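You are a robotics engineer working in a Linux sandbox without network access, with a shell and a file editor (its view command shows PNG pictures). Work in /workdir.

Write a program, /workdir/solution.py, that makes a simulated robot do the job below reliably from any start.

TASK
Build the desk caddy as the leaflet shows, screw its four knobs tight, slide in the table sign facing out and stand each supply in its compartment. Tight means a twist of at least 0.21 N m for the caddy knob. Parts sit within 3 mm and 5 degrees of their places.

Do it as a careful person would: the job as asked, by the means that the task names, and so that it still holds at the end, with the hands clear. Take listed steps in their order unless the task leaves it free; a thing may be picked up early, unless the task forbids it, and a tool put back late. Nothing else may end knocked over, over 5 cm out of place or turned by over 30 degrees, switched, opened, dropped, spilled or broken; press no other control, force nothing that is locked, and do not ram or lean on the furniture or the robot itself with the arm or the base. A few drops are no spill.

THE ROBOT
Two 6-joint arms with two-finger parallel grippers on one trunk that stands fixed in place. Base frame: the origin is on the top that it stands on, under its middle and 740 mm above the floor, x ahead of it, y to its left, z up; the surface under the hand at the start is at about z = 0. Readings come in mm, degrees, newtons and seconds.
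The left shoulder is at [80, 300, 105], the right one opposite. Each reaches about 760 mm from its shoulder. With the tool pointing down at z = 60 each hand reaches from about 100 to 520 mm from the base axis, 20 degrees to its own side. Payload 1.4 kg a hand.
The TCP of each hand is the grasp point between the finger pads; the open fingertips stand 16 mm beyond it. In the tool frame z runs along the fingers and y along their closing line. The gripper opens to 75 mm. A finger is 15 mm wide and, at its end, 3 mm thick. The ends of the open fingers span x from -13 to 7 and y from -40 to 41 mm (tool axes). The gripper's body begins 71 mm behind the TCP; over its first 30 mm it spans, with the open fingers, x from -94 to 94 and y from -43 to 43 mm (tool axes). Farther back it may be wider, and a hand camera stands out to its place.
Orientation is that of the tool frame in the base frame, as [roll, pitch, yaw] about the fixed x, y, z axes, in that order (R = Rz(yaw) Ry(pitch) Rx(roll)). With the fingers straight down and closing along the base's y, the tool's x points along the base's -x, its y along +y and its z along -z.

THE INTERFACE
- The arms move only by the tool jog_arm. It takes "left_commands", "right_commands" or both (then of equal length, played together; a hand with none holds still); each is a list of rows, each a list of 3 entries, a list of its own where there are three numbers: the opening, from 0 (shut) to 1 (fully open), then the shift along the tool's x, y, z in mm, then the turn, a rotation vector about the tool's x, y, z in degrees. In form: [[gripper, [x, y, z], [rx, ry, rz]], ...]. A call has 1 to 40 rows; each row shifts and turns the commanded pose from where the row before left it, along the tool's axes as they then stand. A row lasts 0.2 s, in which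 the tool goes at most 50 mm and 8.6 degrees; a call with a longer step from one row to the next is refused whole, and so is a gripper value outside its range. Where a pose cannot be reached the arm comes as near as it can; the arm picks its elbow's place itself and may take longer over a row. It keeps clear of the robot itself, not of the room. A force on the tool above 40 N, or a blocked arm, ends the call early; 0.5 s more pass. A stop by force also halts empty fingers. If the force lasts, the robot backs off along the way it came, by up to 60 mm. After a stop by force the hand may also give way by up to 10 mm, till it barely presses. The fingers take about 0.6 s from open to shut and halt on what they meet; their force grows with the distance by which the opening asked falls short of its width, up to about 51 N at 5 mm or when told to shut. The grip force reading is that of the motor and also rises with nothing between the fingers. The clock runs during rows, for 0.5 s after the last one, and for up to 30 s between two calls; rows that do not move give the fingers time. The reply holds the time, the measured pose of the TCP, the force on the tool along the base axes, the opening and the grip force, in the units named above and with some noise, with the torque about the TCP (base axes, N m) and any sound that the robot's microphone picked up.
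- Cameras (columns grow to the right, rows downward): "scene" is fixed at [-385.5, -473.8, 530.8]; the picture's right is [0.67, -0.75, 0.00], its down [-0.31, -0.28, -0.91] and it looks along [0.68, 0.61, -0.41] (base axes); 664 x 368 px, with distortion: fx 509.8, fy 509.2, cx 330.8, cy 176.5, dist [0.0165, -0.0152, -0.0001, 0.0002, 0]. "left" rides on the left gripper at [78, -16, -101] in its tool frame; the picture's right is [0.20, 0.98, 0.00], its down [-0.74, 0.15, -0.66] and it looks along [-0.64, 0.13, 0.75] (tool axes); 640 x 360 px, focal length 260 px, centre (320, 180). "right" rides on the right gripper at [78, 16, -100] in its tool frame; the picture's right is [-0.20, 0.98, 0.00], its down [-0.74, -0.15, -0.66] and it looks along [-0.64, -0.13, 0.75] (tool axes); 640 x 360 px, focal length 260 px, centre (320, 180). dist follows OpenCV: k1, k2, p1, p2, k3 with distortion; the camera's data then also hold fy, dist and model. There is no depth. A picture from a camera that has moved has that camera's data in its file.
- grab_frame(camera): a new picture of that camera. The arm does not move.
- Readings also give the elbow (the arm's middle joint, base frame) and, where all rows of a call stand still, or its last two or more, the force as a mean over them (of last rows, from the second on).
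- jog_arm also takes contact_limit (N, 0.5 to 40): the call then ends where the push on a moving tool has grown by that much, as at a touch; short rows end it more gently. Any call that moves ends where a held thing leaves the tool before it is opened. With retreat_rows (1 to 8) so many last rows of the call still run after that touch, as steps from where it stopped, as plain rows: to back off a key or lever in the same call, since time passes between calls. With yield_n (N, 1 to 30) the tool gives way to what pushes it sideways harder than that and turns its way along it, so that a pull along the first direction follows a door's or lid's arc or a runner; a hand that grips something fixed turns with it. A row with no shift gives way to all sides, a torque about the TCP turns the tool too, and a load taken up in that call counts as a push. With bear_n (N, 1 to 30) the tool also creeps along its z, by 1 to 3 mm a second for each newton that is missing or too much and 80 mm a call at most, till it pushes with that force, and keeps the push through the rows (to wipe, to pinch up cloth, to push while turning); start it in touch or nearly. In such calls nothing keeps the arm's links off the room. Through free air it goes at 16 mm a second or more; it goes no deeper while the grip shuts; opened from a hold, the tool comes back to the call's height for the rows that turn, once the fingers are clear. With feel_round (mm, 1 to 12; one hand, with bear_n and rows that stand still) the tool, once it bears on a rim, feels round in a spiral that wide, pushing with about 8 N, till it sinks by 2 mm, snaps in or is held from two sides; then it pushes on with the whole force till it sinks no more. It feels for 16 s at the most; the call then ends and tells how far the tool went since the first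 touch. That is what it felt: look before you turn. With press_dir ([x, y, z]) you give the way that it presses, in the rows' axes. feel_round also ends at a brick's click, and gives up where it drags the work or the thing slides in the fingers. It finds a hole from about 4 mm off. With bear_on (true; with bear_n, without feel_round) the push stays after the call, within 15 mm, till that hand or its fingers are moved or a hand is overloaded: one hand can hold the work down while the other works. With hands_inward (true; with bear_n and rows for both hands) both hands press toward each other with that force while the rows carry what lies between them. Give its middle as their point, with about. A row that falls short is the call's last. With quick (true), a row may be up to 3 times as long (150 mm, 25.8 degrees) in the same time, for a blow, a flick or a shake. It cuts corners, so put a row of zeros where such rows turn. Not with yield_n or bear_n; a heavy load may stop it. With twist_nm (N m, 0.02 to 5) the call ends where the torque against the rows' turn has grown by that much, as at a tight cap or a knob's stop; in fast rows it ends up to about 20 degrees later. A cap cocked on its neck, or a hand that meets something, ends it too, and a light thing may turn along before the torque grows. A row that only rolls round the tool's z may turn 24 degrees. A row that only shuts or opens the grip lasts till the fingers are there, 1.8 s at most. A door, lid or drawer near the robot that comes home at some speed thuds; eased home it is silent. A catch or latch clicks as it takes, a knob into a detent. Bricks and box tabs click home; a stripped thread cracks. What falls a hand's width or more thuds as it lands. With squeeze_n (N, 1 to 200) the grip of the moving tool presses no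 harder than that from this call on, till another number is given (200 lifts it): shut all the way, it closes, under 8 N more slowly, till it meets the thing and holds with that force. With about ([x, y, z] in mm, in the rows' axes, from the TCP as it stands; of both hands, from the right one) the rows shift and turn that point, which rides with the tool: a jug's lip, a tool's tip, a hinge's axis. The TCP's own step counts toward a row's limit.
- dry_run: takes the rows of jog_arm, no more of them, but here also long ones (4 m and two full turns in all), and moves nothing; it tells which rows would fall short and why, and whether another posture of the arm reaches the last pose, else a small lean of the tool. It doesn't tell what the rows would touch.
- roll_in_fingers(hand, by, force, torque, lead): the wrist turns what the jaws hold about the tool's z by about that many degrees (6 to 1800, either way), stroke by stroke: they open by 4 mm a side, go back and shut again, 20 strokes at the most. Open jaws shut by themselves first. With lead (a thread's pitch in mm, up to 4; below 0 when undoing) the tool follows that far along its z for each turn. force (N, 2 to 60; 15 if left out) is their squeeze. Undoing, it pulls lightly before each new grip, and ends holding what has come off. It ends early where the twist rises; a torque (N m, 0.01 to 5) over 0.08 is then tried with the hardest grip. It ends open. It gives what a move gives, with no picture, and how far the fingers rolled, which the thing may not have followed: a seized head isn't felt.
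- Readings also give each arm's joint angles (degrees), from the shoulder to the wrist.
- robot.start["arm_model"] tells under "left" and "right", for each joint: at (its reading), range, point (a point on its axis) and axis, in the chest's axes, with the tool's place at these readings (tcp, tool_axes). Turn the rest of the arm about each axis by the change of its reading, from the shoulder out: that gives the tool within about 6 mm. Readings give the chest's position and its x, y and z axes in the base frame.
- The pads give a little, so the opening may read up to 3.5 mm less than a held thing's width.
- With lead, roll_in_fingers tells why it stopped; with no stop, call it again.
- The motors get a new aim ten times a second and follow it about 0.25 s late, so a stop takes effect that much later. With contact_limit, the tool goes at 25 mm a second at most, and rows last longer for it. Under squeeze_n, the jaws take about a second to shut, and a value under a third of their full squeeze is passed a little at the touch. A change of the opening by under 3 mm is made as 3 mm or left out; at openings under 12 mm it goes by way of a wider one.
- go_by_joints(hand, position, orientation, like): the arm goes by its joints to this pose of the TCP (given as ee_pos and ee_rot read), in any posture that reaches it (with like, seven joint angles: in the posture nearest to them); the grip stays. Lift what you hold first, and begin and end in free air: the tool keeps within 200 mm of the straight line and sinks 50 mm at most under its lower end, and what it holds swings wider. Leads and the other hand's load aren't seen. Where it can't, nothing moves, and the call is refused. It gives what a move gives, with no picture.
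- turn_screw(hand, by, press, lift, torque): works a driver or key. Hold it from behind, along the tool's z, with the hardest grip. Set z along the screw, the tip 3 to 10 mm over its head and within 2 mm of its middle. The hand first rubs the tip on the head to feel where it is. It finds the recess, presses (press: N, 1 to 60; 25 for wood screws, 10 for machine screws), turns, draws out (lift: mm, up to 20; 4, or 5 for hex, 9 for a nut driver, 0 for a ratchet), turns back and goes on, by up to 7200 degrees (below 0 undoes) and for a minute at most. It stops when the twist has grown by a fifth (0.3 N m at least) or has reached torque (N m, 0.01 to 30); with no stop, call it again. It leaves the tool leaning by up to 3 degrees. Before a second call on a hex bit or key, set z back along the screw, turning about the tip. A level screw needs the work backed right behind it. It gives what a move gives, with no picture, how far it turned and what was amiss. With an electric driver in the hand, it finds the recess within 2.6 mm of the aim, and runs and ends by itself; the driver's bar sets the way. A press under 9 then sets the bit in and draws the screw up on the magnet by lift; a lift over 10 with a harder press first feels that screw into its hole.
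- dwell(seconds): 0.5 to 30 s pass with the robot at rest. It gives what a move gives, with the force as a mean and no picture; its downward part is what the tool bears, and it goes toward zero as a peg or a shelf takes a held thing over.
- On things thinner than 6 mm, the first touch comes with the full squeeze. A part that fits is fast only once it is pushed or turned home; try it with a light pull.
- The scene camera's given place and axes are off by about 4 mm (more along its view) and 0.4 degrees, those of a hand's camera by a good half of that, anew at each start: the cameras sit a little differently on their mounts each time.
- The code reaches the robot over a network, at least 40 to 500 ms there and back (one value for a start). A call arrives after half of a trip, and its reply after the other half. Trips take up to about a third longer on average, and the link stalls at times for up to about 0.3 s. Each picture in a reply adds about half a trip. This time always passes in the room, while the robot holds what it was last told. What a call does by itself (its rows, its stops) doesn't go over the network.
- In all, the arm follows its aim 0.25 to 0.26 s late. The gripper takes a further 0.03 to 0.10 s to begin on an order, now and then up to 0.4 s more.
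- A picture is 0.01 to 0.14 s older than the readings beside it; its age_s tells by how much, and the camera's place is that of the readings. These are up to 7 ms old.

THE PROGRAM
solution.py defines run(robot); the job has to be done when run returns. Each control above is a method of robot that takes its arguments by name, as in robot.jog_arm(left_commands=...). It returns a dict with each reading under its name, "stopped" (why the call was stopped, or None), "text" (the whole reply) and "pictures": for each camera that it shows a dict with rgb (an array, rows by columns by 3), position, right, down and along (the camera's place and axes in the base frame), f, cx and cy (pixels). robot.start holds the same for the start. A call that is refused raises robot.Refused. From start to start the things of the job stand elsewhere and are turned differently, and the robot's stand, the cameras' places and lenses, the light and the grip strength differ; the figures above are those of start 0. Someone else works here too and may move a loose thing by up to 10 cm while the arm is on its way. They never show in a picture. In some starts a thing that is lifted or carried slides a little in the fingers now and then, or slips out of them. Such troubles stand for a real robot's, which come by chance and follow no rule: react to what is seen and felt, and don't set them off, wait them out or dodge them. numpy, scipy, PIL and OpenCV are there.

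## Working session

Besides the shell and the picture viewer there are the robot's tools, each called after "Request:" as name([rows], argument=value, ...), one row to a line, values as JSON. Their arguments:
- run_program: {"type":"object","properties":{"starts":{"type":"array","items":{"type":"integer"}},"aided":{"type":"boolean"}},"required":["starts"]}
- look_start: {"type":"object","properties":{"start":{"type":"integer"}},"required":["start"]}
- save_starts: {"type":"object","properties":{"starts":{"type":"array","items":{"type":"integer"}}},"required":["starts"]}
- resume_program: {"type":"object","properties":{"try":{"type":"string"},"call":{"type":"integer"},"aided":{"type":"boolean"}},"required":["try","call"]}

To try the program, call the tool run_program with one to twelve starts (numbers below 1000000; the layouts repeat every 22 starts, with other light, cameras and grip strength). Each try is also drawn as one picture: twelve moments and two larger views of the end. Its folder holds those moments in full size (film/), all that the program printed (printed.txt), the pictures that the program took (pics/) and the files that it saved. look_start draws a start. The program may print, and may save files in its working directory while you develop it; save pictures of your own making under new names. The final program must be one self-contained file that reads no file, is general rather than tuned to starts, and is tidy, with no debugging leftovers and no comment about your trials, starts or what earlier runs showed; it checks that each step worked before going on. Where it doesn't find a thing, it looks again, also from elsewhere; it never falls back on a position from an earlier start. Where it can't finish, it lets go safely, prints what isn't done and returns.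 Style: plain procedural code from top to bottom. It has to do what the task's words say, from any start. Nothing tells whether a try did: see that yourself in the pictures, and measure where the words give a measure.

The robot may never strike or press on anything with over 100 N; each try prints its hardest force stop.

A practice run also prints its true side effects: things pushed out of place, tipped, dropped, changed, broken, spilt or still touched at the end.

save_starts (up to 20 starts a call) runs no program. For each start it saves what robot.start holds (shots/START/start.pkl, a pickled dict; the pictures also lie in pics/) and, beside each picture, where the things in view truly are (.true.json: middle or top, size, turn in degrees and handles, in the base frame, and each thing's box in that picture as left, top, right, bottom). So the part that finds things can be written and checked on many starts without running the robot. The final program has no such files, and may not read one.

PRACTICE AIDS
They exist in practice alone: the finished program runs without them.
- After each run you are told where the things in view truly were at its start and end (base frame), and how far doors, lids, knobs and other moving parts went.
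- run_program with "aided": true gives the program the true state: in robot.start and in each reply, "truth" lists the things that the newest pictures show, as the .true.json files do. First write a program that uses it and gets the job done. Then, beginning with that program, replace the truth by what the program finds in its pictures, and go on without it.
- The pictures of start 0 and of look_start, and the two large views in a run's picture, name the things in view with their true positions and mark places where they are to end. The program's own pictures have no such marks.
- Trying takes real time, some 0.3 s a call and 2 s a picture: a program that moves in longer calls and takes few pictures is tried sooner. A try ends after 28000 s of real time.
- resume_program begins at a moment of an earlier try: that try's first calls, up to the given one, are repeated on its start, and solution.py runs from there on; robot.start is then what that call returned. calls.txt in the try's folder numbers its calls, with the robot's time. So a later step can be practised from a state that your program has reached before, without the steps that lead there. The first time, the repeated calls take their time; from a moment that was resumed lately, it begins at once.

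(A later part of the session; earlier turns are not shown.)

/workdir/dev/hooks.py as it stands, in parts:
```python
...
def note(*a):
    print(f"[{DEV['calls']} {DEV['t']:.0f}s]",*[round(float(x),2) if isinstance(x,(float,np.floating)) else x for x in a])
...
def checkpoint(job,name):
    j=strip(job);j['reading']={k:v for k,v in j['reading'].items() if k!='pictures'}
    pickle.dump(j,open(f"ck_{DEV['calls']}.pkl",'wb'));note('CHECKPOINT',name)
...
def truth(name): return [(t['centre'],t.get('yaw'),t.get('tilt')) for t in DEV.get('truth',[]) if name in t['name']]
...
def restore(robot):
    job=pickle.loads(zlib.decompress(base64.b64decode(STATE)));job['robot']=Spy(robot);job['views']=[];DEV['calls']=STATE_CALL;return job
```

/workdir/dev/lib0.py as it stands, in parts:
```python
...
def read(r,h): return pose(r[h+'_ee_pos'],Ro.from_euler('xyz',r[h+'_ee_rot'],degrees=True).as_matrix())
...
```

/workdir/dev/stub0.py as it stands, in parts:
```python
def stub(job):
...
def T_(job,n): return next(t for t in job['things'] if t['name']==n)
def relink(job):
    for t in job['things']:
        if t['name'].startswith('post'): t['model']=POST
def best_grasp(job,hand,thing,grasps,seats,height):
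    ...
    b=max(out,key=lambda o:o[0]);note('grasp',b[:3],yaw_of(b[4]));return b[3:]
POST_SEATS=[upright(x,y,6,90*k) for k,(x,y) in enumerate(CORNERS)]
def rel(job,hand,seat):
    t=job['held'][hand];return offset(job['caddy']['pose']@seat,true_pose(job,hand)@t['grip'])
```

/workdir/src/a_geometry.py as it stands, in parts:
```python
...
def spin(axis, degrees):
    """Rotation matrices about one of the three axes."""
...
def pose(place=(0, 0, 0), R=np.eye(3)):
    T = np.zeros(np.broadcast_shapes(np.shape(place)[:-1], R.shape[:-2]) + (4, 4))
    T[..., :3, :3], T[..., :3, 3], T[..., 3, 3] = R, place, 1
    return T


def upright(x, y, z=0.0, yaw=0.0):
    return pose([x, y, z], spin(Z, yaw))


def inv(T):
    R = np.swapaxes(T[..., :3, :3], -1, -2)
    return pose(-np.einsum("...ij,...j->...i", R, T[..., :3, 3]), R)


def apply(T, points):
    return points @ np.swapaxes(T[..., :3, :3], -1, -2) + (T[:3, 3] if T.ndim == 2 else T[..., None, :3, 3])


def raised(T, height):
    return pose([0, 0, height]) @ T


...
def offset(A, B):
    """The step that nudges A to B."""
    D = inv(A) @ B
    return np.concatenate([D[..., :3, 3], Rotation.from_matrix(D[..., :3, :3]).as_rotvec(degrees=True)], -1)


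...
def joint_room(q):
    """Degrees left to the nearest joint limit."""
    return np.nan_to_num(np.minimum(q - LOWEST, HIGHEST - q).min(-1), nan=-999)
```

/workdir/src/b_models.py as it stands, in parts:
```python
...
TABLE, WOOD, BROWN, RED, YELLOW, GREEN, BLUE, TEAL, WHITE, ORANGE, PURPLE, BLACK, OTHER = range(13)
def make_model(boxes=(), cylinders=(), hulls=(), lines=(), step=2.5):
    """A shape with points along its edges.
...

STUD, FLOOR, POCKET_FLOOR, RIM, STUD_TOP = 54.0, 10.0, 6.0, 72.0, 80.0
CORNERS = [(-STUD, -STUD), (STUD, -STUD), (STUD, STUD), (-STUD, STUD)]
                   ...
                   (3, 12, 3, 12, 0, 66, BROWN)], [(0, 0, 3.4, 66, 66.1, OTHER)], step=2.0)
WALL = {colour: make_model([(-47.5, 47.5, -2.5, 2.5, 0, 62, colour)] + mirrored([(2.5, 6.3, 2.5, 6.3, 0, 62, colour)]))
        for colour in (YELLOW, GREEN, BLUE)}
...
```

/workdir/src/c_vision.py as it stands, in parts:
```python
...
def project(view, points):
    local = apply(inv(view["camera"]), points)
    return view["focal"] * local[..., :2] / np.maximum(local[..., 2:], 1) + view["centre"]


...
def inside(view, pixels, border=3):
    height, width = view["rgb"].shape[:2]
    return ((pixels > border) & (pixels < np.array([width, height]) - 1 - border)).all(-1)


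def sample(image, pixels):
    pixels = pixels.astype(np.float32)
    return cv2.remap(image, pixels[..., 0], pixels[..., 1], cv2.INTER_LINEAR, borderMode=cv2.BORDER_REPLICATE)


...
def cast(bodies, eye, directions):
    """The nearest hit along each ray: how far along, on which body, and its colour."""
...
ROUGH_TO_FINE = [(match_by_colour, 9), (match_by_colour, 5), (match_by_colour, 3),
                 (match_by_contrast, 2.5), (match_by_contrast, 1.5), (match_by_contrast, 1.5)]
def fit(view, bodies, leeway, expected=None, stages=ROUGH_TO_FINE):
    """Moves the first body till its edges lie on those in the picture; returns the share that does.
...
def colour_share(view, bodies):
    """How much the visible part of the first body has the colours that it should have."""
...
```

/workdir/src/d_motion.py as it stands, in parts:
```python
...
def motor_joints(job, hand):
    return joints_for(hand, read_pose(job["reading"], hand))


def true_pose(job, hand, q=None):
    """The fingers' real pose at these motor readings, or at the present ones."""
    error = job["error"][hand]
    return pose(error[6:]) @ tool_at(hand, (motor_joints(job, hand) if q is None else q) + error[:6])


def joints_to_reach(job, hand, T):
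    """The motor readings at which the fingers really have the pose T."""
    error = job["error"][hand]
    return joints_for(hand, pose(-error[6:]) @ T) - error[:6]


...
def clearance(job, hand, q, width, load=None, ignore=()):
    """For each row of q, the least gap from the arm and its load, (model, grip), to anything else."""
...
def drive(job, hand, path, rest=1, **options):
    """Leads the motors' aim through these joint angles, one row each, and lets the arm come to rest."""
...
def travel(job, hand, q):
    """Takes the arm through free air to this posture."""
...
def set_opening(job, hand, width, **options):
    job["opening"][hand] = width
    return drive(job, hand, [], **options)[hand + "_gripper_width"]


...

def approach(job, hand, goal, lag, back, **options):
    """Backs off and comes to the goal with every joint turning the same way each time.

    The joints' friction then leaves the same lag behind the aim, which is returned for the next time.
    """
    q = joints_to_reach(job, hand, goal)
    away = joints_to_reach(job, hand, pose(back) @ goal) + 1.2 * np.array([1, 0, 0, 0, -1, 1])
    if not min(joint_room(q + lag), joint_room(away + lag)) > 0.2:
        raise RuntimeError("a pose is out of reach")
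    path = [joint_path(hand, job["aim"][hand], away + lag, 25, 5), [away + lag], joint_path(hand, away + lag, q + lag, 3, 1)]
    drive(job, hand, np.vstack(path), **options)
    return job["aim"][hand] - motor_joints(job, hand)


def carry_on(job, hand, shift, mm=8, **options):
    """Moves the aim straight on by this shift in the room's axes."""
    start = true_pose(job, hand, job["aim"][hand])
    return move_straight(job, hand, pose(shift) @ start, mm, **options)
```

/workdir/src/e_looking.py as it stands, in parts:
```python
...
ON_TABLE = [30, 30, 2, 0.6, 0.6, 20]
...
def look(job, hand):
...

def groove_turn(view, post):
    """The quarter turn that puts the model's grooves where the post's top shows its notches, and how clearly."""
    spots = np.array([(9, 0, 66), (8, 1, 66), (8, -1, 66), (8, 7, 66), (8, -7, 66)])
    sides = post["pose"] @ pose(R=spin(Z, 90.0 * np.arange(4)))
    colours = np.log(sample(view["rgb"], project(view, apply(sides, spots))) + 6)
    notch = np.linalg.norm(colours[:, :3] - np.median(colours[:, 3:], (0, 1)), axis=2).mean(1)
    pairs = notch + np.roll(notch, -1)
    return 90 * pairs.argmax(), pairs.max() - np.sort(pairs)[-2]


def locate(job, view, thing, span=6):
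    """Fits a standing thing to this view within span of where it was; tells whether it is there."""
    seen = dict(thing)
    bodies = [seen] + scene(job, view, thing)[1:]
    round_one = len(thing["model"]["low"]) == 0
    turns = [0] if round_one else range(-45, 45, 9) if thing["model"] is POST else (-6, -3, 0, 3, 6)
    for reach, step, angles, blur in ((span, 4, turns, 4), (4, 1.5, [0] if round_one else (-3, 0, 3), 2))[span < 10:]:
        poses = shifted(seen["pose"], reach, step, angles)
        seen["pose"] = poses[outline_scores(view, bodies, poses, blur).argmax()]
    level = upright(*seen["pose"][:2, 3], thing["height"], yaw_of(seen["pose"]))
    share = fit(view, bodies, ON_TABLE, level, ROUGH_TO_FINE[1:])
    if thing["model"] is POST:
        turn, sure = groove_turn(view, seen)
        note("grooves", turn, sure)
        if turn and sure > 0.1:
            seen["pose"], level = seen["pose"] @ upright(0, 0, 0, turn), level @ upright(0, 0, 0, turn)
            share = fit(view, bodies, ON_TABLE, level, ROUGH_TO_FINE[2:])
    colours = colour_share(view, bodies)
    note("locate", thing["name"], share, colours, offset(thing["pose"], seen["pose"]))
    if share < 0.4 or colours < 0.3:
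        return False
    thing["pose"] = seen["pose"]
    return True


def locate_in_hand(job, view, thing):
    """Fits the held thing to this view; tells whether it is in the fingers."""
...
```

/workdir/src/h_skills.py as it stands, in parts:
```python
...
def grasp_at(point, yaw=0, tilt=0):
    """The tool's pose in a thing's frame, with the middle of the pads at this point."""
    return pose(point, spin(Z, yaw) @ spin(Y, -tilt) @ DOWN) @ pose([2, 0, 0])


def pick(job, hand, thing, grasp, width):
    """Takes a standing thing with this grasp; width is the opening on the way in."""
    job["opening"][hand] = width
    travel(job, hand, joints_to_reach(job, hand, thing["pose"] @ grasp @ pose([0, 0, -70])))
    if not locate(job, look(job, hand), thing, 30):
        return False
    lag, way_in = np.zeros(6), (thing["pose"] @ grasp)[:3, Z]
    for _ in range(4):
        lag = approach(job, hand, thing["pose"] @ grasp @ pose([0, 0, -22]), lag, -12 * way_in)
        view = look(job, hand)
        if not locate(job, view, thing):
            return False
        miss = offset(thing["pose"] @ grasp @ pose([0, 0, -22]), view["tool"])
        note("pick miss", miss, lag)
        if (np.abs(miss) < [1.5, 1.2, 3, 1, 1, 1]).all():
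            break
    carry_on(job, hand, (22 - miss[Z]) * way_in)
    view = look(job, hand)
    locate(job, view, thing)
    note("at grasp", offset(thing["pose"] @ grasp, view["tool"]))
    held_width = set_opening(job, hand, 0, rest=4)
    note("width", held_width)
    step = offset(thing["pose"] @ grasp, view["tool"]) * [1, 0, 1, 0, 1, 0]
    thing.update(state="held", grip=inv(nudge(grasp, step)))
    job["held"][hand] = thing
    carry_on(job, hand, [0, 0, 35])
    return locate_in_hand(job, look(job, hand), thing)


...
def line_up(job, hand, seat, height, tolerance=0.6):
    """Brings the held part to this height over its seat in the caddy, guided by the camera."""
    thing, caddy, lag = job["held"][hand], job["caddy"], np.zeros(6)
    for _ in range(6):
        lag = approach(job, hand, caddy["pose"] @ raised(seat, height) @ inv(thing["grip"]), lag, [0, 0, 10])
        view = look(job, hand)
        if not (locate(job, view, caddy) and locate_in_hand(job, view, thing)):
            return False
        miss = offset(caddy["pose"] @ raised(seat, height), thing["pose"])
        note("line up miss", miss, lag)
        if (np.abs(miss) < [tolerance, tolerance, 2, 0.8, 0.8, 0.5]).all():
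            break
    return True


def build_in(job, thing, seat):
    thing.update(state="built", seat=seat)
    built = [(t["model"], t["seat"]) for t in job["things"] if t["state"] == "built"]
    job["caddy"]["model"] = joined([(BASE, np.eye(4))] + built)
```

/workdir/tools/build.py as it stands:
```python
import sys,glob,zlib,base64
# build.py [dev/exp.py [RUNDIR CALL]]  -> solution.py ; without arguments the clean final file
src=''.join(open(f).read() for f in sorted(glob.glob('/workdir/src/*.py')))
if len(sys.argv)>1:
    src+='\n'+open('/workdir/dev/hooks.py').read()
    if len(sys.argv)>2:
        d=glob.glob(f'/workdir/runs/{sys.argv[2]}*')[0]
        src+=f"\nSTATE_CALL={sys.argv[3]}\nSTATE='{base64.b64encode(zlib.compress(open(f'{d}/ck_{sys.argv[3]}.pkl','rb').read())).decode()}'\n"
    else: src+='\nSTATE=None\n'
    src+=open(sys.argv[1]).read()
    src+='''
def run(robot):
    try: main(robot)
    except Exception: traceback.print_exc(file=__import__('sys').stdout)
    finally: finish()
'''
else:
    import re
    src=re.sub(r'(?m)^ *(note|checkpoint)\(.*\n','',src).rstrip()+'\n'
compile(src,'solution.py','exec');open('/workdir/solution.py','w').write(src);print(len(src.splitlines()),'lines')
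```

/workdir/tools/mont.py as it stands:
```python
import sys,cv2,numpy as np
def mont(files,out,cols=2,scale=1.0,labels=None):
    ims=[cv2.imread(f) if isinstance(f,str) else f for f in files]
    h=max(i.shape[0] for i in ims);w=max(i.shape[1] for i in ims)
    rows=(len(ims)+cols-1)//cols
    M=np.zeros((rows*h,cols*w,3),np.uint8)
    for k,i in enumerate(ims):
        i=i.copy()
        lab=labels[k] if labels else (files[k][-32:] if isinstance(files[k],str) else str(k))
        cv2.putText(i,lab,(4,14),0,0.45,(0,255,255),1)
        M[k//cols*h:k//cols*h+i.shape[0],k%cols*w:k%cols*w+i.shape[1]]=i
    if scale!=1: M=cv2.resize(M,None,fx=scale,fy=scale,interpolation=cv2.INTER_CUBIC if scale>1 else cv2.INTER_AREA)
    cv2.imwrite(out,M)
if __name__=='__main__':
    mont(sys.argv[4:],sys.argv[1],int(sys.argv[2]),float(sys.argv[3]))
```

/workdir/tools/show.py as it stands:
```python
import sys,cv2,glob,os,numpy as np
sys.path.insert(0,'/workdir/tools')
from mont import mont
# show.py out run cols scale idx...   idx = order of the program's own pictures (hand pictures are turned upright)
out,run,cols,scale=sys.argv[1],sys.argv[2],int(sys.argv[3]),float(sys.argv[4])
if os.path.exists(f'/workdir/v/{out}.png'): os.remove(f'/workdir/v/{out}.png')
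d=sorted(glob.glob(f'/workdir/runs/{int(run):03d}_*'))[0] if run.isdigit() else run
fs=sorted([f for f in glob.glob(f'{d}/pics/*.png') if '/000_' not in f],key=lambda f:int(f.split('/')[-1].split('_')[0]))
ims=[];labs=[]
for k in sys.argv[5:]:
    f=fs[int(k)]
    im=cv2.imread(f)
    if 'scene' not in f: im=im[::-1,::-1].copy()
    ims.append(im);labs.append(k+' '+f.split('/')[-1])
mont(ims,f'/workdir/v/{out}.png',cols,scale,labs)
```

Request:
resume_program(try="runs/011_start0", call=42, aided=true)

```text
start 0: the program ran to its end; ended at 175 s after 70 calls; force stops 0; side effects: none; picture: runs/012_start0/film.png
truly, at the start (base frame, mm): caddy base middle [263.0, 215.0, 40.0], turned 87.0 degrees; corner post middle [325.0, 504.0, 33.0], turned 103.0 degrees; yellow caddy wall middle [294.0, 405.0, 36.0], turned -90.0 degrees; green caddy wall middle [338.0, 405.0, 36.0], turned -90.0 degrees; blue caddy wall middle [250.0, 405.0, 36.0], turned -90.0 degrees; lower divider middle [255.0, 45.0, 35.0], turned -90.0 degrees; upper divider middle [295.0, 45.0, 35.0], turned -90.0 degrees; table sign middle [190.0, 45.0, 30.0], turned -90.0 degrees; crayon tube middle [364.0, 60.0, 51.0], turned 76.0 degrees; glue stick middle [125.0, -156.0, 55.0], turned -11.0 degrees; glue bottle middle [73.0, 125.0, 65.0], turned -99.0 degrees; pencil tube middle [219.0, -61.0, 56.0], turned 62.0 degrees; caddy knob middle [404.0, 351.0, 7.0], turned 82.0 degrees; caddy knob middle [400.0, 182.0, 7.0], turned 50.0 degrees; caddy knob middle [140.0, -47.0, 7.0], turned 47.0 degrees; caddy knob middle [373.0, -66.0, 7.0], turned 137.0 degrees
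truly, at the end (base frame, mm): caddy base middle [263.0, 215.0, 40.0], turned 87.0 degrees; corner post middle [206.0, 164.0, 40.0], turned -93.0 degrees; corner post middle [314.0, 158.0, 40.0], turned 86.0 degrees; yellow caddy wall middle [294.0, 405.0, 36.0], turned -90.0 degrees; green caddy wall middle [338.0, 405.0, 36.0], turned -90.0 degrees; blue caddy wall middle [250.0, 405.0, 36.0], turned -90.0 degrees; lower divider middle [255.0, 45.0, 35.0], turned -90.0 degrees; upper divider middle [295.0, 45.0, 35.0], turned -90.0 degrees; table sign middle [190.0, 45.0, 30.0], turned -90.0 degrees; crayon tube middle [364.0, 60.0, 51.0], turned 76.0 degrees; glue stick middle [125.0, -156.0, 55.0], turned -11.0 degrees; glue bottle middle [73.0, 125.0, 65.0], turned -99.0 degrees; pencil tube middle [219.0, -61.0, 56.0], turned 62.0 degrees; caddy knob middle [404.0, 351.0, 7.0], turned 82.0 degrees; caddy knob middle [400.0, 182.0, 7.0], turned 50.0 degrees; caddy knob middle [140.0, -47.0, 7.0], turned 47.0 degrees
91), np.float64(19.8507966681029)) 0.0
[83 136s] grooves 0 1.01
[83 136s] locate post1 0.95 0.96 [ 3.18 -4.42  0.61 -0.04 -0.63 -0.62]
[85 138s] grooves 0 0.76
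[85 138s] locate post1 0.96 0.95 [ 0.4  -0.27 -0.18  0.34  0.    0.02]
[85 138s] pick miss [-1.37 -1.52 -4.4   0.2  -0.85 -0.39] [-0.03  0.3   0.64 -0.55  0.39 -0.46]
[87 141s] grooves 0 0.43
[87 141s] locate post1 0.97 0.98 [ 0.72  0.32  0.17 -0.27 -0.81  1.21]
[87 141s] pick miss [-1.14  0.62 -0.11  1.01 -0.06  1.15] [ 0.02  0.5   0.5  -0.3   0.52 -0.33]
[89 144s] grooves 0 0.44
[89 144s] locate post1 0.94 0.95 [-0.44  0.08 -0.03  0.2   0.62 -0.83]
[89 144s] pick miss [ 0.52 -0.79  2.04 -0.8   0.31 -0.66] [-0.15  0.02  0.6  -0.39  0.26 -0.42]
[91 146s] grooves 0 0.32
[91 146s] locate post1 0.95 0.93 [-0.04 -0.32  0.08  0.27  0.17 -0.37]
[91 146s] at grasp [ 1.26  0.25 -3.47 -1.23 -0.34 -0.9 ]
[92 148s] width 23.6
[94 150s] in hand post1 0.96 0.97 [ 0.6  -0.41  0.13 -1.08 -0.19  0.21]
[97 156s] locate caddy 0.92 0.95 [ 0.31 -1.23 -0.82 -0.57 -0.18 -0.  ]
[97 156s] in hand post1 0.95 0.97 [-0.03 -0.    0.04 -0.02  0.09 -0.04]
[97 156s] line up miss [-1.85  1.85 -1.84  1.12  0.12  0.15] [-0.27 -0.55  0.07 -0.18  0.12 -0.49]
[99 159s] locate caddy 0.92 0.95 [ 0.27  0.05  0.4  -0.05 -0.05 -0.11]
[99 159s] in hand post1 0.96 0.97 [ 0.03 -0.01 -0.02  0.01 -0.03 -0.01]
[99 159s] line up miss [-0.38 -0.13 -0.68  0.    0.13  0.17] [-0.29 -0.43 -0.12 -0.01  0.16 -0.58]
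[99 159s] CHECKPOINT hover
[100 160s] [-0.1   0.45 72.68  0.21  0.13  0.17] [2.1, -2.2, 1.0]
[101 161s] [-0.67 -0.7  70.22  0.    0.13  0.17] [3.0, -2.4, 1.3]
[102 162s] [-0.61 -0.13 65.7   0.1   0.13  0.17] [2.5, -1.4, 1.4]
[103 164s] [-0.4  -0.25 61.6   0.1   0.13  0.27] [2.8, -2.5, 1.3]
[104 164s] locate caddy 0.92 0.95 [-0.34  0.39  0.05  0.15  0.15  0.06]
[104 164s] in hand post1 0.96 0.97 [ 0.05 -0.01 -0.1   0.01 -0.01 -0.02]
[104 164s] [-0.28 -0.47 61.46 -0.04 -0.03  0.19] [([263.0, 215.0, 40.0], 87.0, 0)]
[105 166s] [ 0.14 -0.9  47.   -0.24  0.06  0.17] [3.7, -2.9, 1.6]
[106 167s] [ 0.39 -1.72 33.74 -0.44  0.14  0.16] [0.7, -1.5, 1.0]
[107 169s] [ 0.28 -1.95 22.29 -0.74  0.24  0.24] [-0.4, -1.6, 1.4]
[108 171s] [-0.04 -2.22  7.78 -0.84  0.24  0.14] [-0.5, -0.5, 0.8]
[109 172s] [ 0.09 -2.36  2.04 -0.74  0.24  0.24] [0.4, -0.5, 1.9]
[112 175s] locate caddy 0.91 0.96 [-0.17 -0.28  0.54  0.21  0.08  0.05]
[112 175s] [([263.0, 215.0, 40.0], 87.0, 0)] [([314.0, 158.0, 40.0], 86.0, 0)]
[112 175s] CHECKPOINT placed
[112 175s] real time 137.77
```

```bash
cd /workdir && head -48 runs/012_start0/printed.txt | cut -c1-150; python3 tools/show.py a 12 3 0.9 0 2 4 6 8 17
```

```text
[42 0s] grasp (np.float64(19.91545109008308), np.float64(9.915451090083081), np.float64(20.22455024912467)) -90.0
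[44 70s] grooves 0 0.41
[44 70s] locate post0 0.99 0.97 [ 4.37  2.79  2.46  1.38 -0.51  1.2 ]
[46 73s] grooves 90 0.15
[46 73s] locate post0 0.91 0.95 [ 0.82  0.05 -0.56 -0.22  0.65 89.7 ]
[46 73s] pick miss [-3.68  4.82 -3.77 16.13 -0.86 88.22] [-0.19  0.28  0.59 -0.35  0.48 -0.28]
[48 79s] grooves 270 0.9
[48 79s] locate post0 0.96 0.94 [  1.41   0.81  -0.19   0.81  -0.58 -90.12]
[48 79s] pick miss [ -7.34  -5.69  -0.88 -14.88   0.66 -88.94] [-0.17  0.13  1.18 -0.87  0.5  -0.33]
[50 86s] grooves 90 0.24
[50 86s] locate post0 0.91 0.94 [ 0.8  -1.1  -0.   -0.62  0.6  89.43]
[50 86s] pick miss [-4.89  8.63  4.15 14.5  -0.27 88.19] [-0.2   0.03  0.53 -0.55  0.3  -0.39]
[52 92s] grooves 270 0.86
[52 92s] locate post0 0.89 0.94 [  0.97   0.44  -0.07   0.6   -0.7  -90.19]
[52 92s] pick miss [ -6.51  -5.43   0.25 -14.62   0.28 -88.99] [-0.05  0.5   0.18 -0.13  0.51 -0.23]
[54 94s] grooves 0 1.1
[54 94s] locate post0 0.9 0.91 [ 0.12 -0.27 -0.62 -0.21 -0.01  0.21]
[54 94s] at grasp [ -6.    -5.14  -1.66 -14.66   0.04 -88.65]
[55 96s] width 23.4
[57 98s] in hand post0 0.95 0.97 [ 7.05 -0.2   0.44 -0.97  0.18  0.45]
[60 106s] locate caddy 0.87 0.92 [ 0.69 -0.59  0.04  0.16  0.4   0.02]
[60 106s] in hand post0 0.9 0.97 [ 0.76 -0.24 -3.73  0.35 -1.01 -0.08]
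[60 106s] line up miss [-0.84 -1.39 -3.27  0.61  1.33  0.22] [ 0.22 -0.42  0.51 -0.4   0.4  -0.07]
[62 108s] locate caddy 0.88 0.93 [ 0.08 -0.1   0.   -0.01 -0.05 -0.03]
[62 108s] in hand post0 0.92 0.97 [ 0.05  0.06 -0.08  0.08 -0.03 -0.07]
[62 108s] line up miss [-0.37 -0.74 -1.12  0.09  0.17 -0.08] [ 0.04 -0.57  0.37 -0.25  0.41 -0.21]
[64 111s] locate caddy 0.87 0.93 [ 0.24  0.14  0.12 -0.02  0.03  0.06]
[64 111s] in hand post0 0.93 0.97 [-0.02  0.    0.03  0.02  0.03  0.01]
[64 111s] line up miss [-0.7   0.05 -0.19  0.13  0.06  0.08] [-0.06 -0.52  0.31 -0.38  0.35 -0.42]
[66 114s] locate caddy 0.88 0.93 [-0.43 -0.24 -0.06  0.01  0.01 -0.09]
[66 114s] in hand post0 0.91 0.98 [-0.11  0.02  0.15  0.03  0.07  0.02]
[66 114s] line up miss [ 0.14  0.77  0.85 -0.11 -0.32  0.05] [ 0.06 -0.22  0.25 -0.31  0.35 -0.24]
[68 116s] locate caddy 0.87 0.93 [ 0.21  0.32 -0.32  0.06 -0.01  0.03]
[68 116s] in hand post0 0.93 0.97 [ 0.09 -0.02 -0.12 -0.02 -0.05 -0.01]
[68 116s] line up miss [ 0.06 -0.54 -0.26 -0.06 -0.02  0.02] [-0.05 -0.19  0.13 -0.21  0.33 -0.41]
[68 116s] CHECKPOINT hover
[69 118s] [-0.29 -0.36 73.53  0.04  0.08  0.04] [0.9, -3.2, 1.7]
[70 119s] [ 0.43  0.21 69.74  0.05  0.08  0.04] [2.0, -2.9, 2.2]
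[71 120s] [ 1.31  0.04 65.27  0.05 -0.02  0.04] [1.2, -2.0, 2.1]
[72 121s] [ 0.53  0.4  61.75  0.14  0.08  0.05] [2.0, -3.0, 1.4]
[73 121s] locate caddy 0.85 0.94 [-0.27 -0.08  0.5  -0.05  0.07 -0.03]
[73 121s] in hand post0 0.87 0.97 [ 0.05 -0.03 -0.04 -0.01 -0.01  0.02]
[73 121s] [ 0.59  0.58 61.21  0.2   0.15  0.11] [([263.0, 215.0, 40.0], 87.0, 0)]
[74 123s] [ 0.99  0.48 45.96  0.1  -0.06  0.09] [1.4, -2.3, 0.9]
[75 124s] [ 0.77  0.47 30.55  0.   -0.06  0.18] [1.0, -2.6, 1.5]
[76 126s] [ 1.26  0.48 16.18 -0.09 -0.26  0.16] [0.2, -3.3, 1.2]
[77 128s] [ 1.25  0.45  2.33 -0.28 -0.56  0.13] [0.2, -1.3, 2.8]
[78 129s] [ 1.57  0.17  1.53 -0.38 -0.57  0.11] [1.7, -3.2, 7.5]
```

View /workdir/v/a.png

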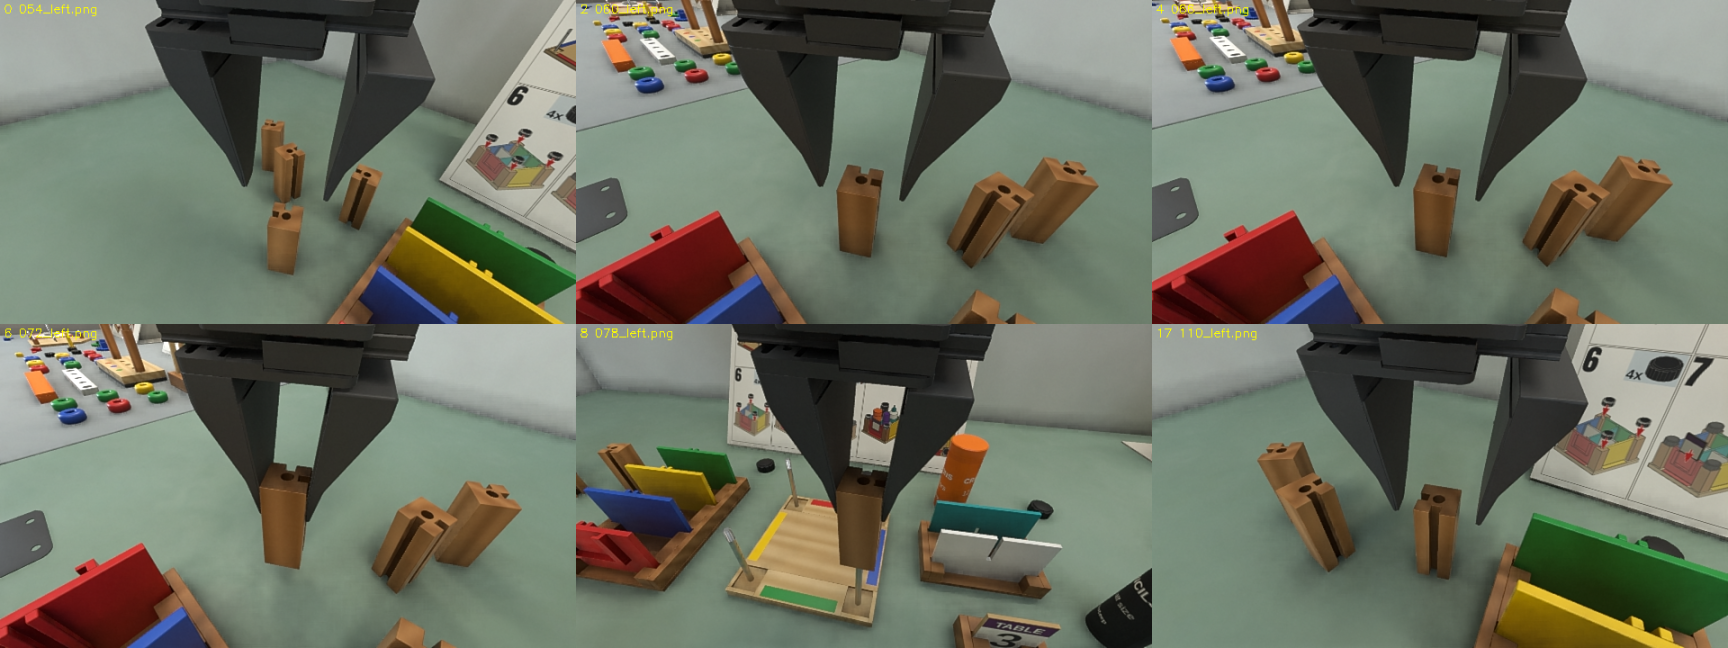

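```bash
cd /workdir && python3 - <<'E'
s=open('src/e_looking.py').read()
a=s.index('def groove_turn');b=s.index('def locate(')
s=s[:a]+'''def groove_signs(view, bodies):
    """For each side of a post, evidence for (above zero) or against a groove, from its top and its face."""
    eye, solid = view["camera"][:3, 3], dict(model=SOLID_POST, pose=bodies[0]["pose"])
    signs = np.zeros(4)
    for k, side in enumerate(solid["pose"] @ pose(R=spin(Z, 90.0 * np.arange(4)))):
        spots = [(8.5, 66)] * 2
        if apply(inv(side), eye)[X] - 12 > 0.6 * abs(apply(inv(side), eye)[Y]):
            spots += [(12, z) for z in (25, 35, 45, 55)]
        points = apply(side, np.array([(x, y, z) for x, z in spots for y in (0, -7.5, 7.5)]))
        pixels = project(view, points)
        seen = (inside(view, pixels) & (cast([solid] + bodies[1:], eye, points - eye)[0] > 0.99)).reshape(-1, 3).all(1)
        colours = np.log(sample(view["rgb"], pixels[None])[0] + 6).reshape(-1, 3, 3)
        contrast = np.linalg.norm(colours[:, :1] - colours[:, 1:], axis=2).min(1)
        signs[k] = (np.minimum(contrast, 0.5) - 0.17)[seen].sum()
    return signs * min(1.0, 200 / np.linalg.norm(eye - solid["pose"][:3, 3])) ** 2


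'''+s[b:]
a=s.index('        turn, sure = groove_turn');b=s.index('    colours = colour_share(view, bodies)\n    note("locate"')
s=s[:a]+'''        unmoved = (np.abs(offset(thing["pose"], seen["pose"])) < 12).all()
        signs = groove_signs(view, bodies) + unmoved * thing.get("grooves", 0)
        quarter = np.argmax(signs + np.roll(signs, -1))
        seen["grooves"] = np.roll(signs, -quarter)
        note("grooves", quarter, seen["grooves"])
        if quarter:
            seen["pose"], level = seen["pose"] @ upright(0, 0, 0, 90 * quarter), level @ upright(0, 0, 0, 90 * quarter)
            share = fit(view, bodies, ON_TABLE, level, ROUGH_TO_FINE[2:])
'''+s[b:]
s=s.replace('''    thing["pose"] = seen["pose"]
    return True''','''    thing.update(seen)
    return True''')
open('src/e_looking.py','w').write(s)
s=open('src/b_models.py').read()
s=s.replace("WALL = {colour","SOLID_POST = make_model([(-12, 12, -12, 12, 0, 66, BROWN)])\nWALL = {colour").replace("54.0, 10.0, 6.0, 72.0, 80.0","54.0, 10.0, 6.6, 72.0, 80.0")
open('src/b_models.py','w').write(s)
s=open('src/h_skills.py').read()
s=s.replace("[1.5, 1.2, 3, 1, 1, 1]","[2, 1.6, 5, 1.5, 1.5, 1.5]")
open('src/h_skills.py','w').write(s)
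E
sed -i 's/upright(x,y,6,90\*k)/upright(x,y,POCKET_FLOOR,90*k)/; s/note(.grasp.,b\[:3\]/note("grasp",np.array(b[:3])/' dev/stub0.py
cat >> dev/stub0.py <<'E'
WALL_SEATS={n:upright(0,0,0,90*k)@upright(0,-54,10) for k,n in enumerate(('red','yellow','green','blue'))}
def put(job,hand,t,s,entry,tol=.6,err=(0,0,0),feel=3):
    travel(job,hand,joints_to_reach(job,hand,job['caddy']['pose']@raised(s,entry+20)@inv(t['grip'])))
    line_up(job,hand,s@upright(err[0],err[1],0,err[2]),entry+4,tol);checkpoint(job,'hover')
    h=rel(job,hand,s)[2]
    r=carry_on(job,hand,[0,0,entry-8-h],mm=3);note('down',rel(job,hand,s),r[hand+'_wrist_force'])
    if rel(job,hand,s)[2]>entry-3:
        r=drive(job,hand,[],rest=5,bear_n=8,feel_round=feel);note('felt',r['text'][:0],r['stopped'],rel(job,hand,s),r[hand+'_wrist_force'])
        v=look(job,hand);locate(job,v,job['caddy']);locate_in_hand(job,v,t);note(rel(job,hand,s),truth('base'))
        if rel(job,hand,s)[2]>entry-3: raise RuntimeError('not in')
    while rel(job,hand,s)[2]>8:
        h=rel(job,hand,s)[2];r=carry_on(job,hand,[0,0,-min(25,h-2)],mm=5);note(rel(job,hand,s),r[hand+'_wrist_force'])
        if rel(job,hand,s)[2]>h-3: raise RuntimeError('stuck')
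    r=carry_on(job,hand,[0,0,-rel(job,hand,s)[2]-5],mm=3);note('end',rel(job,hand,s),r[hand+'_wrist_force'])
    set_opening(job,hand,job['reading'][hand+'_gripper_width']+16,rest=3);job['held'][hand]=None;build_in(job,t,s)
    carry_on(job,hand,[0,0,60],mm=20);locate(job,look(job,hand),job['caddy']);note(truth('base'),truth(t['name'].rstrip('0123')))
    checkpoint(job,'placed')
E
cat dev/stub0.py > dev/x2.py; cat >> dev/x2.py <<'E'
def main(robot):
    job=restore(robot);stub(job);hand='left';seats=list(POST_SEATS)
    for i in range(4):
        t=T_(job,f'post{i}')
        g,s=best_grasp(job,hand,t,[grasp_at([0,0,56],y,k) for y in (0,90,180,270) for k in (0,10,20)],seats,76);seats=[x for x in seats if x is not s]
        if not pick(job,hand,t,g,45): return
        put(job,hand,t,s,73.5,1.0,err=((0,0,0),(1.2,0,0),(0,2,0),(0,0,0))[i])
E
python3 tools/build.py dev/x2.py 011 42
```

```text
1015 lines
```

Request:
resume_program(try="runs/011_start0", call=42, aided=true)

```text
start 0: the program ran to its end; ended at 218 s after 98 calls; force stops 0; side effects: caddy post is still touched; picture: runs/013_start0/film.png
truly, at the start (base frame, mm): caddy base middle [263.0, 215.0, 40.0], turned 87.0 degrees; corner post middle [325.0, 504.0, 33.0], turned 103.0 degrees; yellow caddy wall middle [294.0, 405.0, 36.0], turned -90.0 degrees; green caddy wall middle [338.0, 405.0, 36.0], turned -90.0 degrees; blue caddy wall middle [250.0, 405.0, 36.0], turned -90.0 degrees; lower divider middle [255.0, 45.0, 35.0], turned -90.0 degrees; upper divider middle [295.0, 45.0, 35.0], turned -90.0 degrees; table sign middle [190.0, 45.0, 30.0], turned -90.0 degrees; crayon tube middle [364.0, 60.0, 51.0], turned 76.0 degrees; glue stick middle [125.0, -156.0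, 55.0], turned -11.0 degrees; glue bottle middle [73.0, 125.0, 65.0], turned -99.0 degrees; pencil tube middle [219.0, -61.0, 56.0], turned 62.0 degrees; caddy knob middle [404.0, 351.0, 7.0], turned 82.0 degrees; caddy knob middle [400.0, 182.0, 7.0], turned 50.0 degrees; caddy knob middle [140.0, -47.0, 7.0], turned 47.0 degrees; caddy knob middle [373.0, -66.0, 7.0], turned 137.0 degrees
truly, at the end (base frame, mm): caddy base middle [263.0, 216.0, 40.0], turned 87.0 degrees; corner post middle [207.0, 164.0, 40.0], turned -4.0 degrees; corner post middle [314.0, 159.0, 40.0], turned 88.0 degrees; corner post middle [320.0, 267.0, 40.0], turned 177.0 degrees; corner post middle [212.0, 273.0, 58.0], turned -93.0 degrees; red caddy wall middle [203.0, 405.0, 36.0], turned -90.0 degrees; yellow caddy wall middle [294.0, 405.0, 36.0], turned -90.0 degrees; green caddy wall middle [338.0, 405.0, 36.0], turned -90.0 degrees; blue caddy wall middle [250.0, 405.0, 36.0], turned -90.0 degrees; lower divider middle [255.0, 45.0, 35.0], turned -90.0 degrees; upper divider middle [295.0, 45.0, 35.0], turned -90.0 degrees; table sign middle [190.0, 45.0, 30.0], turned -90.0 degrees; crayon tube middle [364.0, 60.0, 51.0], turned 76.0 degrees; glue stick middle [125.0, -156.0, 55.0], turned -11.0 degrees; glue bottle middle [73.0, 125.0, 65.0], turned -99.0 degrees; pencil tube middle [219.0, -61.0, 56.0], turned 62.0 degrees
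, 159.0, 40.0], 88.0, 0), ([320.0, 267.0, 40.0], 177.0, 0)]
[118 182s] CHECKPOINT placed
[118 182s] grasp [ -4.42   6.51 -10.92] 180.0
[120 187s] grooves 0 [ 0.48  0.48 -0.13  0.04]
[120 187s] locate post3 0.99 0.95 [ 4.28  3.3   2.9   1.4  -0.45  0.49]
[122 191s] grooves 0 [ 1.14  1.14 -0.41  0.39]
[122 191s] locate post3 0.97 0.94 [ 0.16 -0.59  0.79  0.5   0.12  0.2 ]
[122 191s] pick miss [ 0.88 -1.66 -5.    0.84  1.49 -0.16] [-0.13  0.22  0.84 -0.71  1.11 -0.3 ]
[124 194s] grooves 0 [ 1.8   1.8  -0.57  0.74]
[124 194s] locate post3 0.94 0.94 [-0.08  0.05 -0.08 -0.16 -0.01 -0.07]
[124 194s] pick miss [-0.93 -0.45 -2.32  0.24 -0.15 -0.31] [-0.07  0.48  0.99 -0.8   1.2  -0.38]
[126 195s] grooves 0 [ 2.46  2.46 -0.67  0.88]
[126 195s] locate post3 0.95 0.92 [ 0.09 -0.23  0.04  0.37  0.11  0.28]
[126 195s] at grasp [-1.94 -0.58  0.09  0.39  0.1  -0.08]
[127 197s] width 23.4
[129 199s] in hand post3 0.85 0.94 [-2.32  0.46  2.08  1.34  2.1   0.36]
[132 206s] locate caddy 0.85 0.96 [ 0.45  0.6  -0.22  0.15  0.12  0.14]
[132 206s] in hand post3 0.95 0.96 [ 1.37 -0.4  -0.76 -0.57 -1.73 -0.17]
[132 206s] line up miss [ 2.51 -0.    1.71 -1.9  -1.12 -0.26] [ 0.41 -0.32  0.57 -0.5   0.8  -0.1 ]
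[134 209s] locate caddy 0.87 0.95 [-0.07  0.16  0.01  0.08  0.06 -0.07]
[134 209s] in hand post3 0.96 0.96 [ 0.84 -0.27 -1.06 -0.37 -0.74 -0.39]
[134 209s] line up miss [ 0.67  0.19  0.57 -0.47 -0.12 -0.6 ] [ 0.09 -0.12  0.76 -0.7   0.7  -0.22]
[136 212s] locate caddy 0.85 0.95 [ 0.28  0.06  0.14 -0.02 -0.05  0.02]
[136 212s] in hand post3 0.95 0.96 [ 0.08  0.01 -0.04 -0.1  -0.12 -0.18]
[136 212s] line up miss [-0.02  0.58 -0.21  0.11 -0.2  -0.22] [ 0.35  0.09  0.62 -0.5   0.87 -0.02]
[136 212s] CHECKPOINT hover
[137 213s] down [ 0.19  1.5  66.73  0.11 -0.1  -0.39] [0.8, -0.1, 2.2]
[138 216s] [ 0.2   0.56 41.75  0.01 -0.01 -0.46] [2.5, -0.4, 2.1]
[139 218s] [ 0.1   1.21 17.87  0.   -0.01 -0.45] [1.1, 0.8, 1.0]
[140 218s] [ 0.1   1.21 17.87  0.   -0.01 -0.45] [1.5, -0.2, 1.6]
Traceback (most recent call last):
  File "solution.py", line 1013, in run
    try: main(robot)
         ~~~~^^^^^^^
  File "solution.py", line 1010, in main
    put(job,hand,t,s,73.5,1.0,err=((0,0,0),(1.2,0,0),(0,2,0),(0,0,0))[i])
    ~~~^^^^^^^^^^^^^^^^^^^^^^^^^^^^^^^^^^^^^^^^^^^^^^^^^^^^^^^^^^^^^^^^^^
  File "solution.py", line 999, in put
    if rel(job,hand,s)[2]>h-3: raise RuntimeError('stuck')
                               ^^^^^^^^^^^^^^^^^^^^^^^^^^^
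RuntimeError: stuck
[140 218s] real time 164.63
```

```bash
cd /workdir && grep -E "^\[[0-9]+ [0-9]+s\] (\[|down|felt|end|line up|STOP|CHECK|grasp)" runs/013_start0/printed.txt | cut -c1-130 | head -48; python3 - <<'E'
import pickle
L=pickle.load(open('/workdir/runs/013_start0/log.pkl','rb'))
for l in L:
    if l[0]=='call' and l[1]>=139: print(l[3],l[4]['text'][:100],l[4]['stopped'],l[4]['left_ee_pos'],l[4]['left_joint angles'])
E
```

```text
[42 0s] grasp [23.09 15.16  8.09] -90.0
[56 88s] line up miss [-2.31 -2.9  -0.2   0.16  1.37  0.24] [-0.04 -0.43  0.46 -0.41  0.51 -0.19]
[58 91s] line up miss [-1.24 -0.1   0.34  0.1   0.13 -0.23] [-0.29  0.01  0.29 -0.48  0.56 -0.3 ]
[60 94s] line up miss [ 1.14  1.72  0.25 -0.03  0.16  0.18] [ 0.33 -0.18  0.44 -0.6   0.75  0.13]
[62 96s] line up miss [ 0.46 -0.54  0.58  0.18 -0.3   0.21] [-0.08 -0.1   0.58 -0.66  0.23 -0.3 ]
[62 96s] CHECKPOINT hover
[63 98s] down [ 0.44 -0.79 65.06  0.37 -0.1   0.07] [1.9, -2.6, 2.3]
[64 100s] [ 0.27 -0.21 41.19  0.37 -0.2   0.17] [0.2, -2.1, 1.6]
[65 102s] [ 1.44 -0.78 17.53  0.18 -0.5   0.11] [-1.8, -1.6, 2.5]
[66 104s] [ 1.57  0.06  2.34  0.09 -0.6   0.08] [-0.5, -0.9, 4.1]
[67 106s] end [ 1.48 -0.16  2.03  0.1  -0.6  -0.02] [-0.8, -1.1, 10.8]
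[70 109s] [([263.0, 215.0, 40.0], 87.0, 0)] [([207.0, 164.0, 40.0], -4.0, 0), ([325.0, 504.0, 33.0], 103.0, 0)]
[70 109s] CHECKPOINT placed
[70 109s] grasp [25.   22.3  19.93] 0.0
[84 130s] line up miss [-2.71  1.6   0.57  1.12  0.56 -0.03] [-0.13 -0.57  0.63 -0.61  0.39 -0.34]
[86 132s] line up miss [-0.4   0.15  1.98 -0.32  0.08 -0.02] [-0.17 -0.35  0.85 -0.77  0.35 -0.29]
[86 132s] CHECKPOINT hover
[87 134s] down [ 0.87 -0.77 65.69 -0.42  0.27  0.02] [3.0, -2.8, 2.6]
[88 137s] [ 1.06 -0.68 42.4  -0.52  0.36 -0.01] [2.4, -2.5, 1.7]
[89 138s] [ 0.48 -1.67 22.29 -1.12  0.64 -0.01] [-0.1, -1.1, 2.8]
[90 140s] [ 0.07 -2.27  2.38 -1.32  0.74 -0.04] [0.4, -0.9, 5.2]
[91 142s] end [-0.02 -2.47  2.   -1.42  0.74  0.06] [1.2, -3.1, 11.8]
[94 145s] [([263.0, 215.0, 40.0], 87.0, 0)] [([207.0, 164.0, 40.0], -4.0, 0), ([314.0, 159.0, 40.0], 88.0, 0)]
[94 145s] CHECKPOINT placed
[94 145s] grasp [25.   23.76 25.01] 90.0
[108 167s] line up miss [-0.76  4.14  5.    0.94  0.59  0.44] [-0.17  0.31  0.89 -0.69  0.53 -0.58]
[110 170s] line up miss [ 0.49 -0.62 -0.89  0.1  -0.29 -0.05] [ 0.04 -0.02  1.01 -0.83  0.76 -0.27]
[110 170s] CHECKPOINT hover
[111 172s] down [ 0.09  0.28 65.33  0.   -0.3  -0.01] [2.1, -1.7, 2.4]
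[112 174s] [-0.15  0.43 41.52  0.09 -0.2  -0.05] [1.2, 0.1, 2.0]
[113 176s] [-1.05  1.42 16.82  0.09  0.1  -0.14] [0.6, -0.6, 2.5]
[114 178s] [-1.22  1.15  3.3   0.08  0.2  -0.14] [0.6, 0.5, 2.0]
[115 179s] end [-0.95  0.36 -0.93 -0.   -0.   -0.01] [1.9, -0.4, 7.1]
[118 182s] [([263.0, 215.0, 40.0], 87.0, 0)] [([207.0, 164.0, 40.0], -4.0, 0), ([314.0, 159.0, 40.0], 88.0, 0), ([320.0, 267.0, 40
[118 182s] CHECKPOINT placed
[118 182s] grasp [ -4.42   6.51 -10.92] 180.0
[132 206s] line up miss [ 2.51 -0.    1.71 -1.9  -1.12 -0.26] [ 0.41 -0.32  0.57 -0.5   0.8  -0.1 ]
[134 209s] line up miss [ 0.67  0.19  0.57 -0.47 -0.12 -0.6 ] [ 0.09 -0.12  0.76 -0.7   0.7  -0.22]
[136 212s] line up miss [-0.02  0.58 -0.21  0.11 -0.2  -0.22] [ 0.35  0.09  0.62 -0.5   0.87 -0.02]
[136 212s] CHECKPOINT hover
[137 213s] down [ 0.19  1.5  66.73  0.11 -0.1  -0.39] [0.8, -0.1, 2.2]
[138 216s] [ 0.2   0.56 41.75  0.01 -0.01 -0.46] [2.5, -0.4, 2.1]
[139 218s] [ 0.1   1.21 17.87  0.   -0.01 -0.45] [1.1, 0.8, 1.0]
[140 218s] [ 0.1   1.21 17.87  0.   -0.01 -0.45] [1.5, -0.2, 1.6]
{'left_commands': [[0.0, [1.334991862634439, 0.13782115080380208, 3.9485161066869665], [-1.791076292438886e-16, 0.0, 1.7131620859297403e-15]], [0.0, [1.3352338017599266, 0.13785831527849268, 3.9476528263557213], [3.590176403458975e-15, -2.8899696714242583e-14, 3.9667608278260807e-16]], [0.0, [1.3354863363542506, 0.1378970159239543, 3.9467635814960254], [-3.590176403458975e-15, 2.8899696714242583e-14, -3.9667608278260807e-16]], [0.0, [1.3357493318186187, 0.13793725104881105, 3.9458463929502656], [0.0, 0.0, 0.0]], [0.0, [1.3360226052223538, 0.13797901374982757, 3.944899167399491], [7.476116357143358e-15, 0.0, 1.1303648036222018e-15]], [0.0, [1.336305916064191, 0.1380222908101132, 3.9439196892193262], [0.0, 0.0, 0.0]], [0.0, [0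, 0, 0], [0, 0, 0]]]} t: 217.5
left_ee_pos: [212.6, 271.8, 79.0]
left_ee_rot: [-177.4, 18.0, 179.4]
left_wrist_force: [1.1 None [212.6, 271.8, 79.0] [8.2, -34.8, 0.0, 138.7, 57.9, 89.8, 7.2]
{'left_commands': [[0.0, [1.2728112196395784, 0.13147762381123584, 3.7547783490733675], [3.480945550489449e-15, -2.889969671424258e-14, -2.0501823009140185e-15]], [0.0, [1.2730850380265224, 0.13151948866118346, 3.75382679085579], [-3.2024455874498255e-15, 2.889969671424258e-14, 3.8671638188214586e-16]], [0.0, [1.2733665396176832, 0.13156258556745115, 3.7528411027187816], [0.0, 0.0, 0.0]], [0.0, [1.2736552473416225, 0.1316068719945065, 3.7518190035246834], [0.0, 0.0, 0.0]], [0.0, [0, 0, 0], [0, 0, 0]]]} t: 218.4
left_ee_pos: [212.6, 271.8, 79.0]
left_ee_rot: [-177.4, 18.0, 179.4]
left_wrist_force: [1.5 None [212.6, 271.8, 79.0] [8.2, -34.8, 0.0, 138.8, 57.9, 89.8, 7.2]
```

```bash
cd /workdir && python3 - <<'E'
import pickle
L=pickle.load(open('/workdir/runs/013_start0/log.pkl','rb'))
for l in L:
    if l[0]=='call' and l[1]==140: print(l[4]['text'][-330:],[k for k in l[4]])
s=open('src/d_motion.py').read()
s=s.replace('''def approach(job, hand, goal, lag, back, **options):
    """Backs off and comes to the goal with every joint turning the same way each time.

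    The joints' friction then leaves the same lag behind the aim, which is returned for the next time.
    """
''','''def approach(job, hand, goal, lags, back):
    """Backs off and comes to the goal with every joint turning the same way each time.

    The joints' friction then leaves much the same lag behind the aim; lags collects it for the next time.
    """
    lag = np.mean(lags[-3:], 0) if lags else np.zeros(6)
''').replace('''    drive(job, hand, np.vstack(path), **options)
    return job["aim"][hand] - motor_joints(job, hand)
''','''    drive(job, hand, np.vstack(path))
    lags.append(job["aim"][hand] - motor_joints(job, hand))
''')
open('src/d_motion.py','w').write(s)
s=open('src/h_skills.py').read()
s=s.replace("lag, way_in = np.zeros(6),","lags, way_in = [],").replace("lag = approach(","approach(").replace(", lag, ",", lags, ").replace("miss, lag)","miss, lags[-1])").replace('caddy, lag = job["held"][hand], job["caddy"], np.zeros(6)','caddy, lags = job["held"][hand], job["caddy"], []')
open('src/h_skills.py','w').write(s)
E
cat >> dev/stub0.py <<'E'
def turn(job,hand,angle):
    c=job['caddy'];out=[]
    for t in job['things']:
        if t['state']!='built': continue
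        gs=[grasp_at([0,0,58],y) for y in (0,90,180,270)] if t['name'].startswith('post') else [grasp_at([0,0,62],y) for y in (0,180)]
        for g in gs:
            if t['name'].startswith('post') and any(u['state']=='built' and not u['name'].startswith('post') for u in job['things']): continue
            P=np.array([c['pose']@upright(0,0,0,a)@t['seat']@g for a in np.linspace(0,angle,12)]);P=np.vstack([P,raised(P[[0,-1]],50)])
            q=joints_to_reach(job,hand,P);r=joint_room(q).min()
            if r>2: cl=clearance(job,hand,q,45,ignore=[c]).min();out.append((min(r,15)+min(cl,15),r,cl,t['seat']@g))
    b=max(out,key=lambda o:o[0]);note('turn',np.array(b[:3]));g=b[3];job['opening'][hand]=45
    travel(job,hand,joints_to_reach(job,hand,raised(c['pose']@g,50)));lags=[]
    for k in range(2): approach(job,hand,raised(c['pose']@g,25),lags,[0,0,10]);locate(job,look(job,hand),c)
    carry_on(job,hand,[0,0,-25]);note('w',set_opening(job,hand,0,rest=4))
    A=true_pose(job,hand,job['aim'][hand]);n=int(abs(angle)/4)+1
    r=drive(job,hand,joints_to_reach(job,hand,np.array([c['pose']@upright(0,0,0,a)@inv(c['pose'])@A for a in np.linspace(0,angle,n+1)[1:]])));note(r[hand+'_wrist_force'])
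    set_opening(job,hand,45,rest=3);carry_on(job,hand,[0,0,50],mm=20);c['pose']=c['pose']@upright(0,0,0,angle);locate(job,look(job,hand),c,15);note(truth('base'))
E
cat dev/stub0.py > dev/x2.py; cat >> dev/x2.py <<'E'
def main(robot):
    job=restore(robot);relink(job);hand='left'
    turn(job,hand,-70)
    t=T_(job,'post3');seats=[s for s in POST_SEATS if not any(np.allclose(s,u.get('seat',0)) for u in job['things'])]
    g,s=best_grasp(job,hand,t,[grasp_at([0,0,56],y,k) for y in (0,90,180,270) for k in (0,10,20)],seats,76)
    if not pick(job,hand,t,g,45): return
    put(job,hand,t,s,73.5,1.0,err=(2.5,0,0))
    for n in ('green','yellow','blue','red'):
        t=T_(job,n);g,s=best_grasp(job,hand,t,[grasp_at([0,0,62],y,k) for y in (0,180) for k in (0,10)],[WALL_SEATS[n]],64)
        if not pick(job,hand,t,g,28): return
        put(job,hand,t,s,62.6,0.5)
E
python3 tools/build.py dev/x2.py 013 118
```

```text
 [0.01, -0.04, -0.04]
right_gripper_width: 0.0
right_finger_force: 39.2
right_joint angles: [-14.9, -34.7, 0.0, 84.6, 79.9, 90.4, 0.3]
right_elbow: [-66.1, -265.9, 322.0]
left joints allow a turn about the tool's z of: [0.0, -120.0]
chest position: [0.1, 0.1, 105.0]
chest axes: [[1.0, 0.0, 0.0], [0.0, 1.0, 0.0], [0.0, 0.0, 1.0]] ['stopped', 'text', 't', 'left_ee_pos', 'left_ee_rot', 'left_wrist_force', 'left_moment', 'left_gripper_width', 'left_finger_force', 'left_joint angles', 'left_elbow', 'left hand out of reach, approached as far as the arm can', 'right_ee_pos', 'right_ee_rot', 'right_wrist_force', 'right_moment', 'right_gripper_width', 'right_finger_force', 'right_joint angles', 'right_elbow', "left joints allow a turn about the tool's z of", 'chest position', 'chest axes', 'truth']
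1037 lines
```

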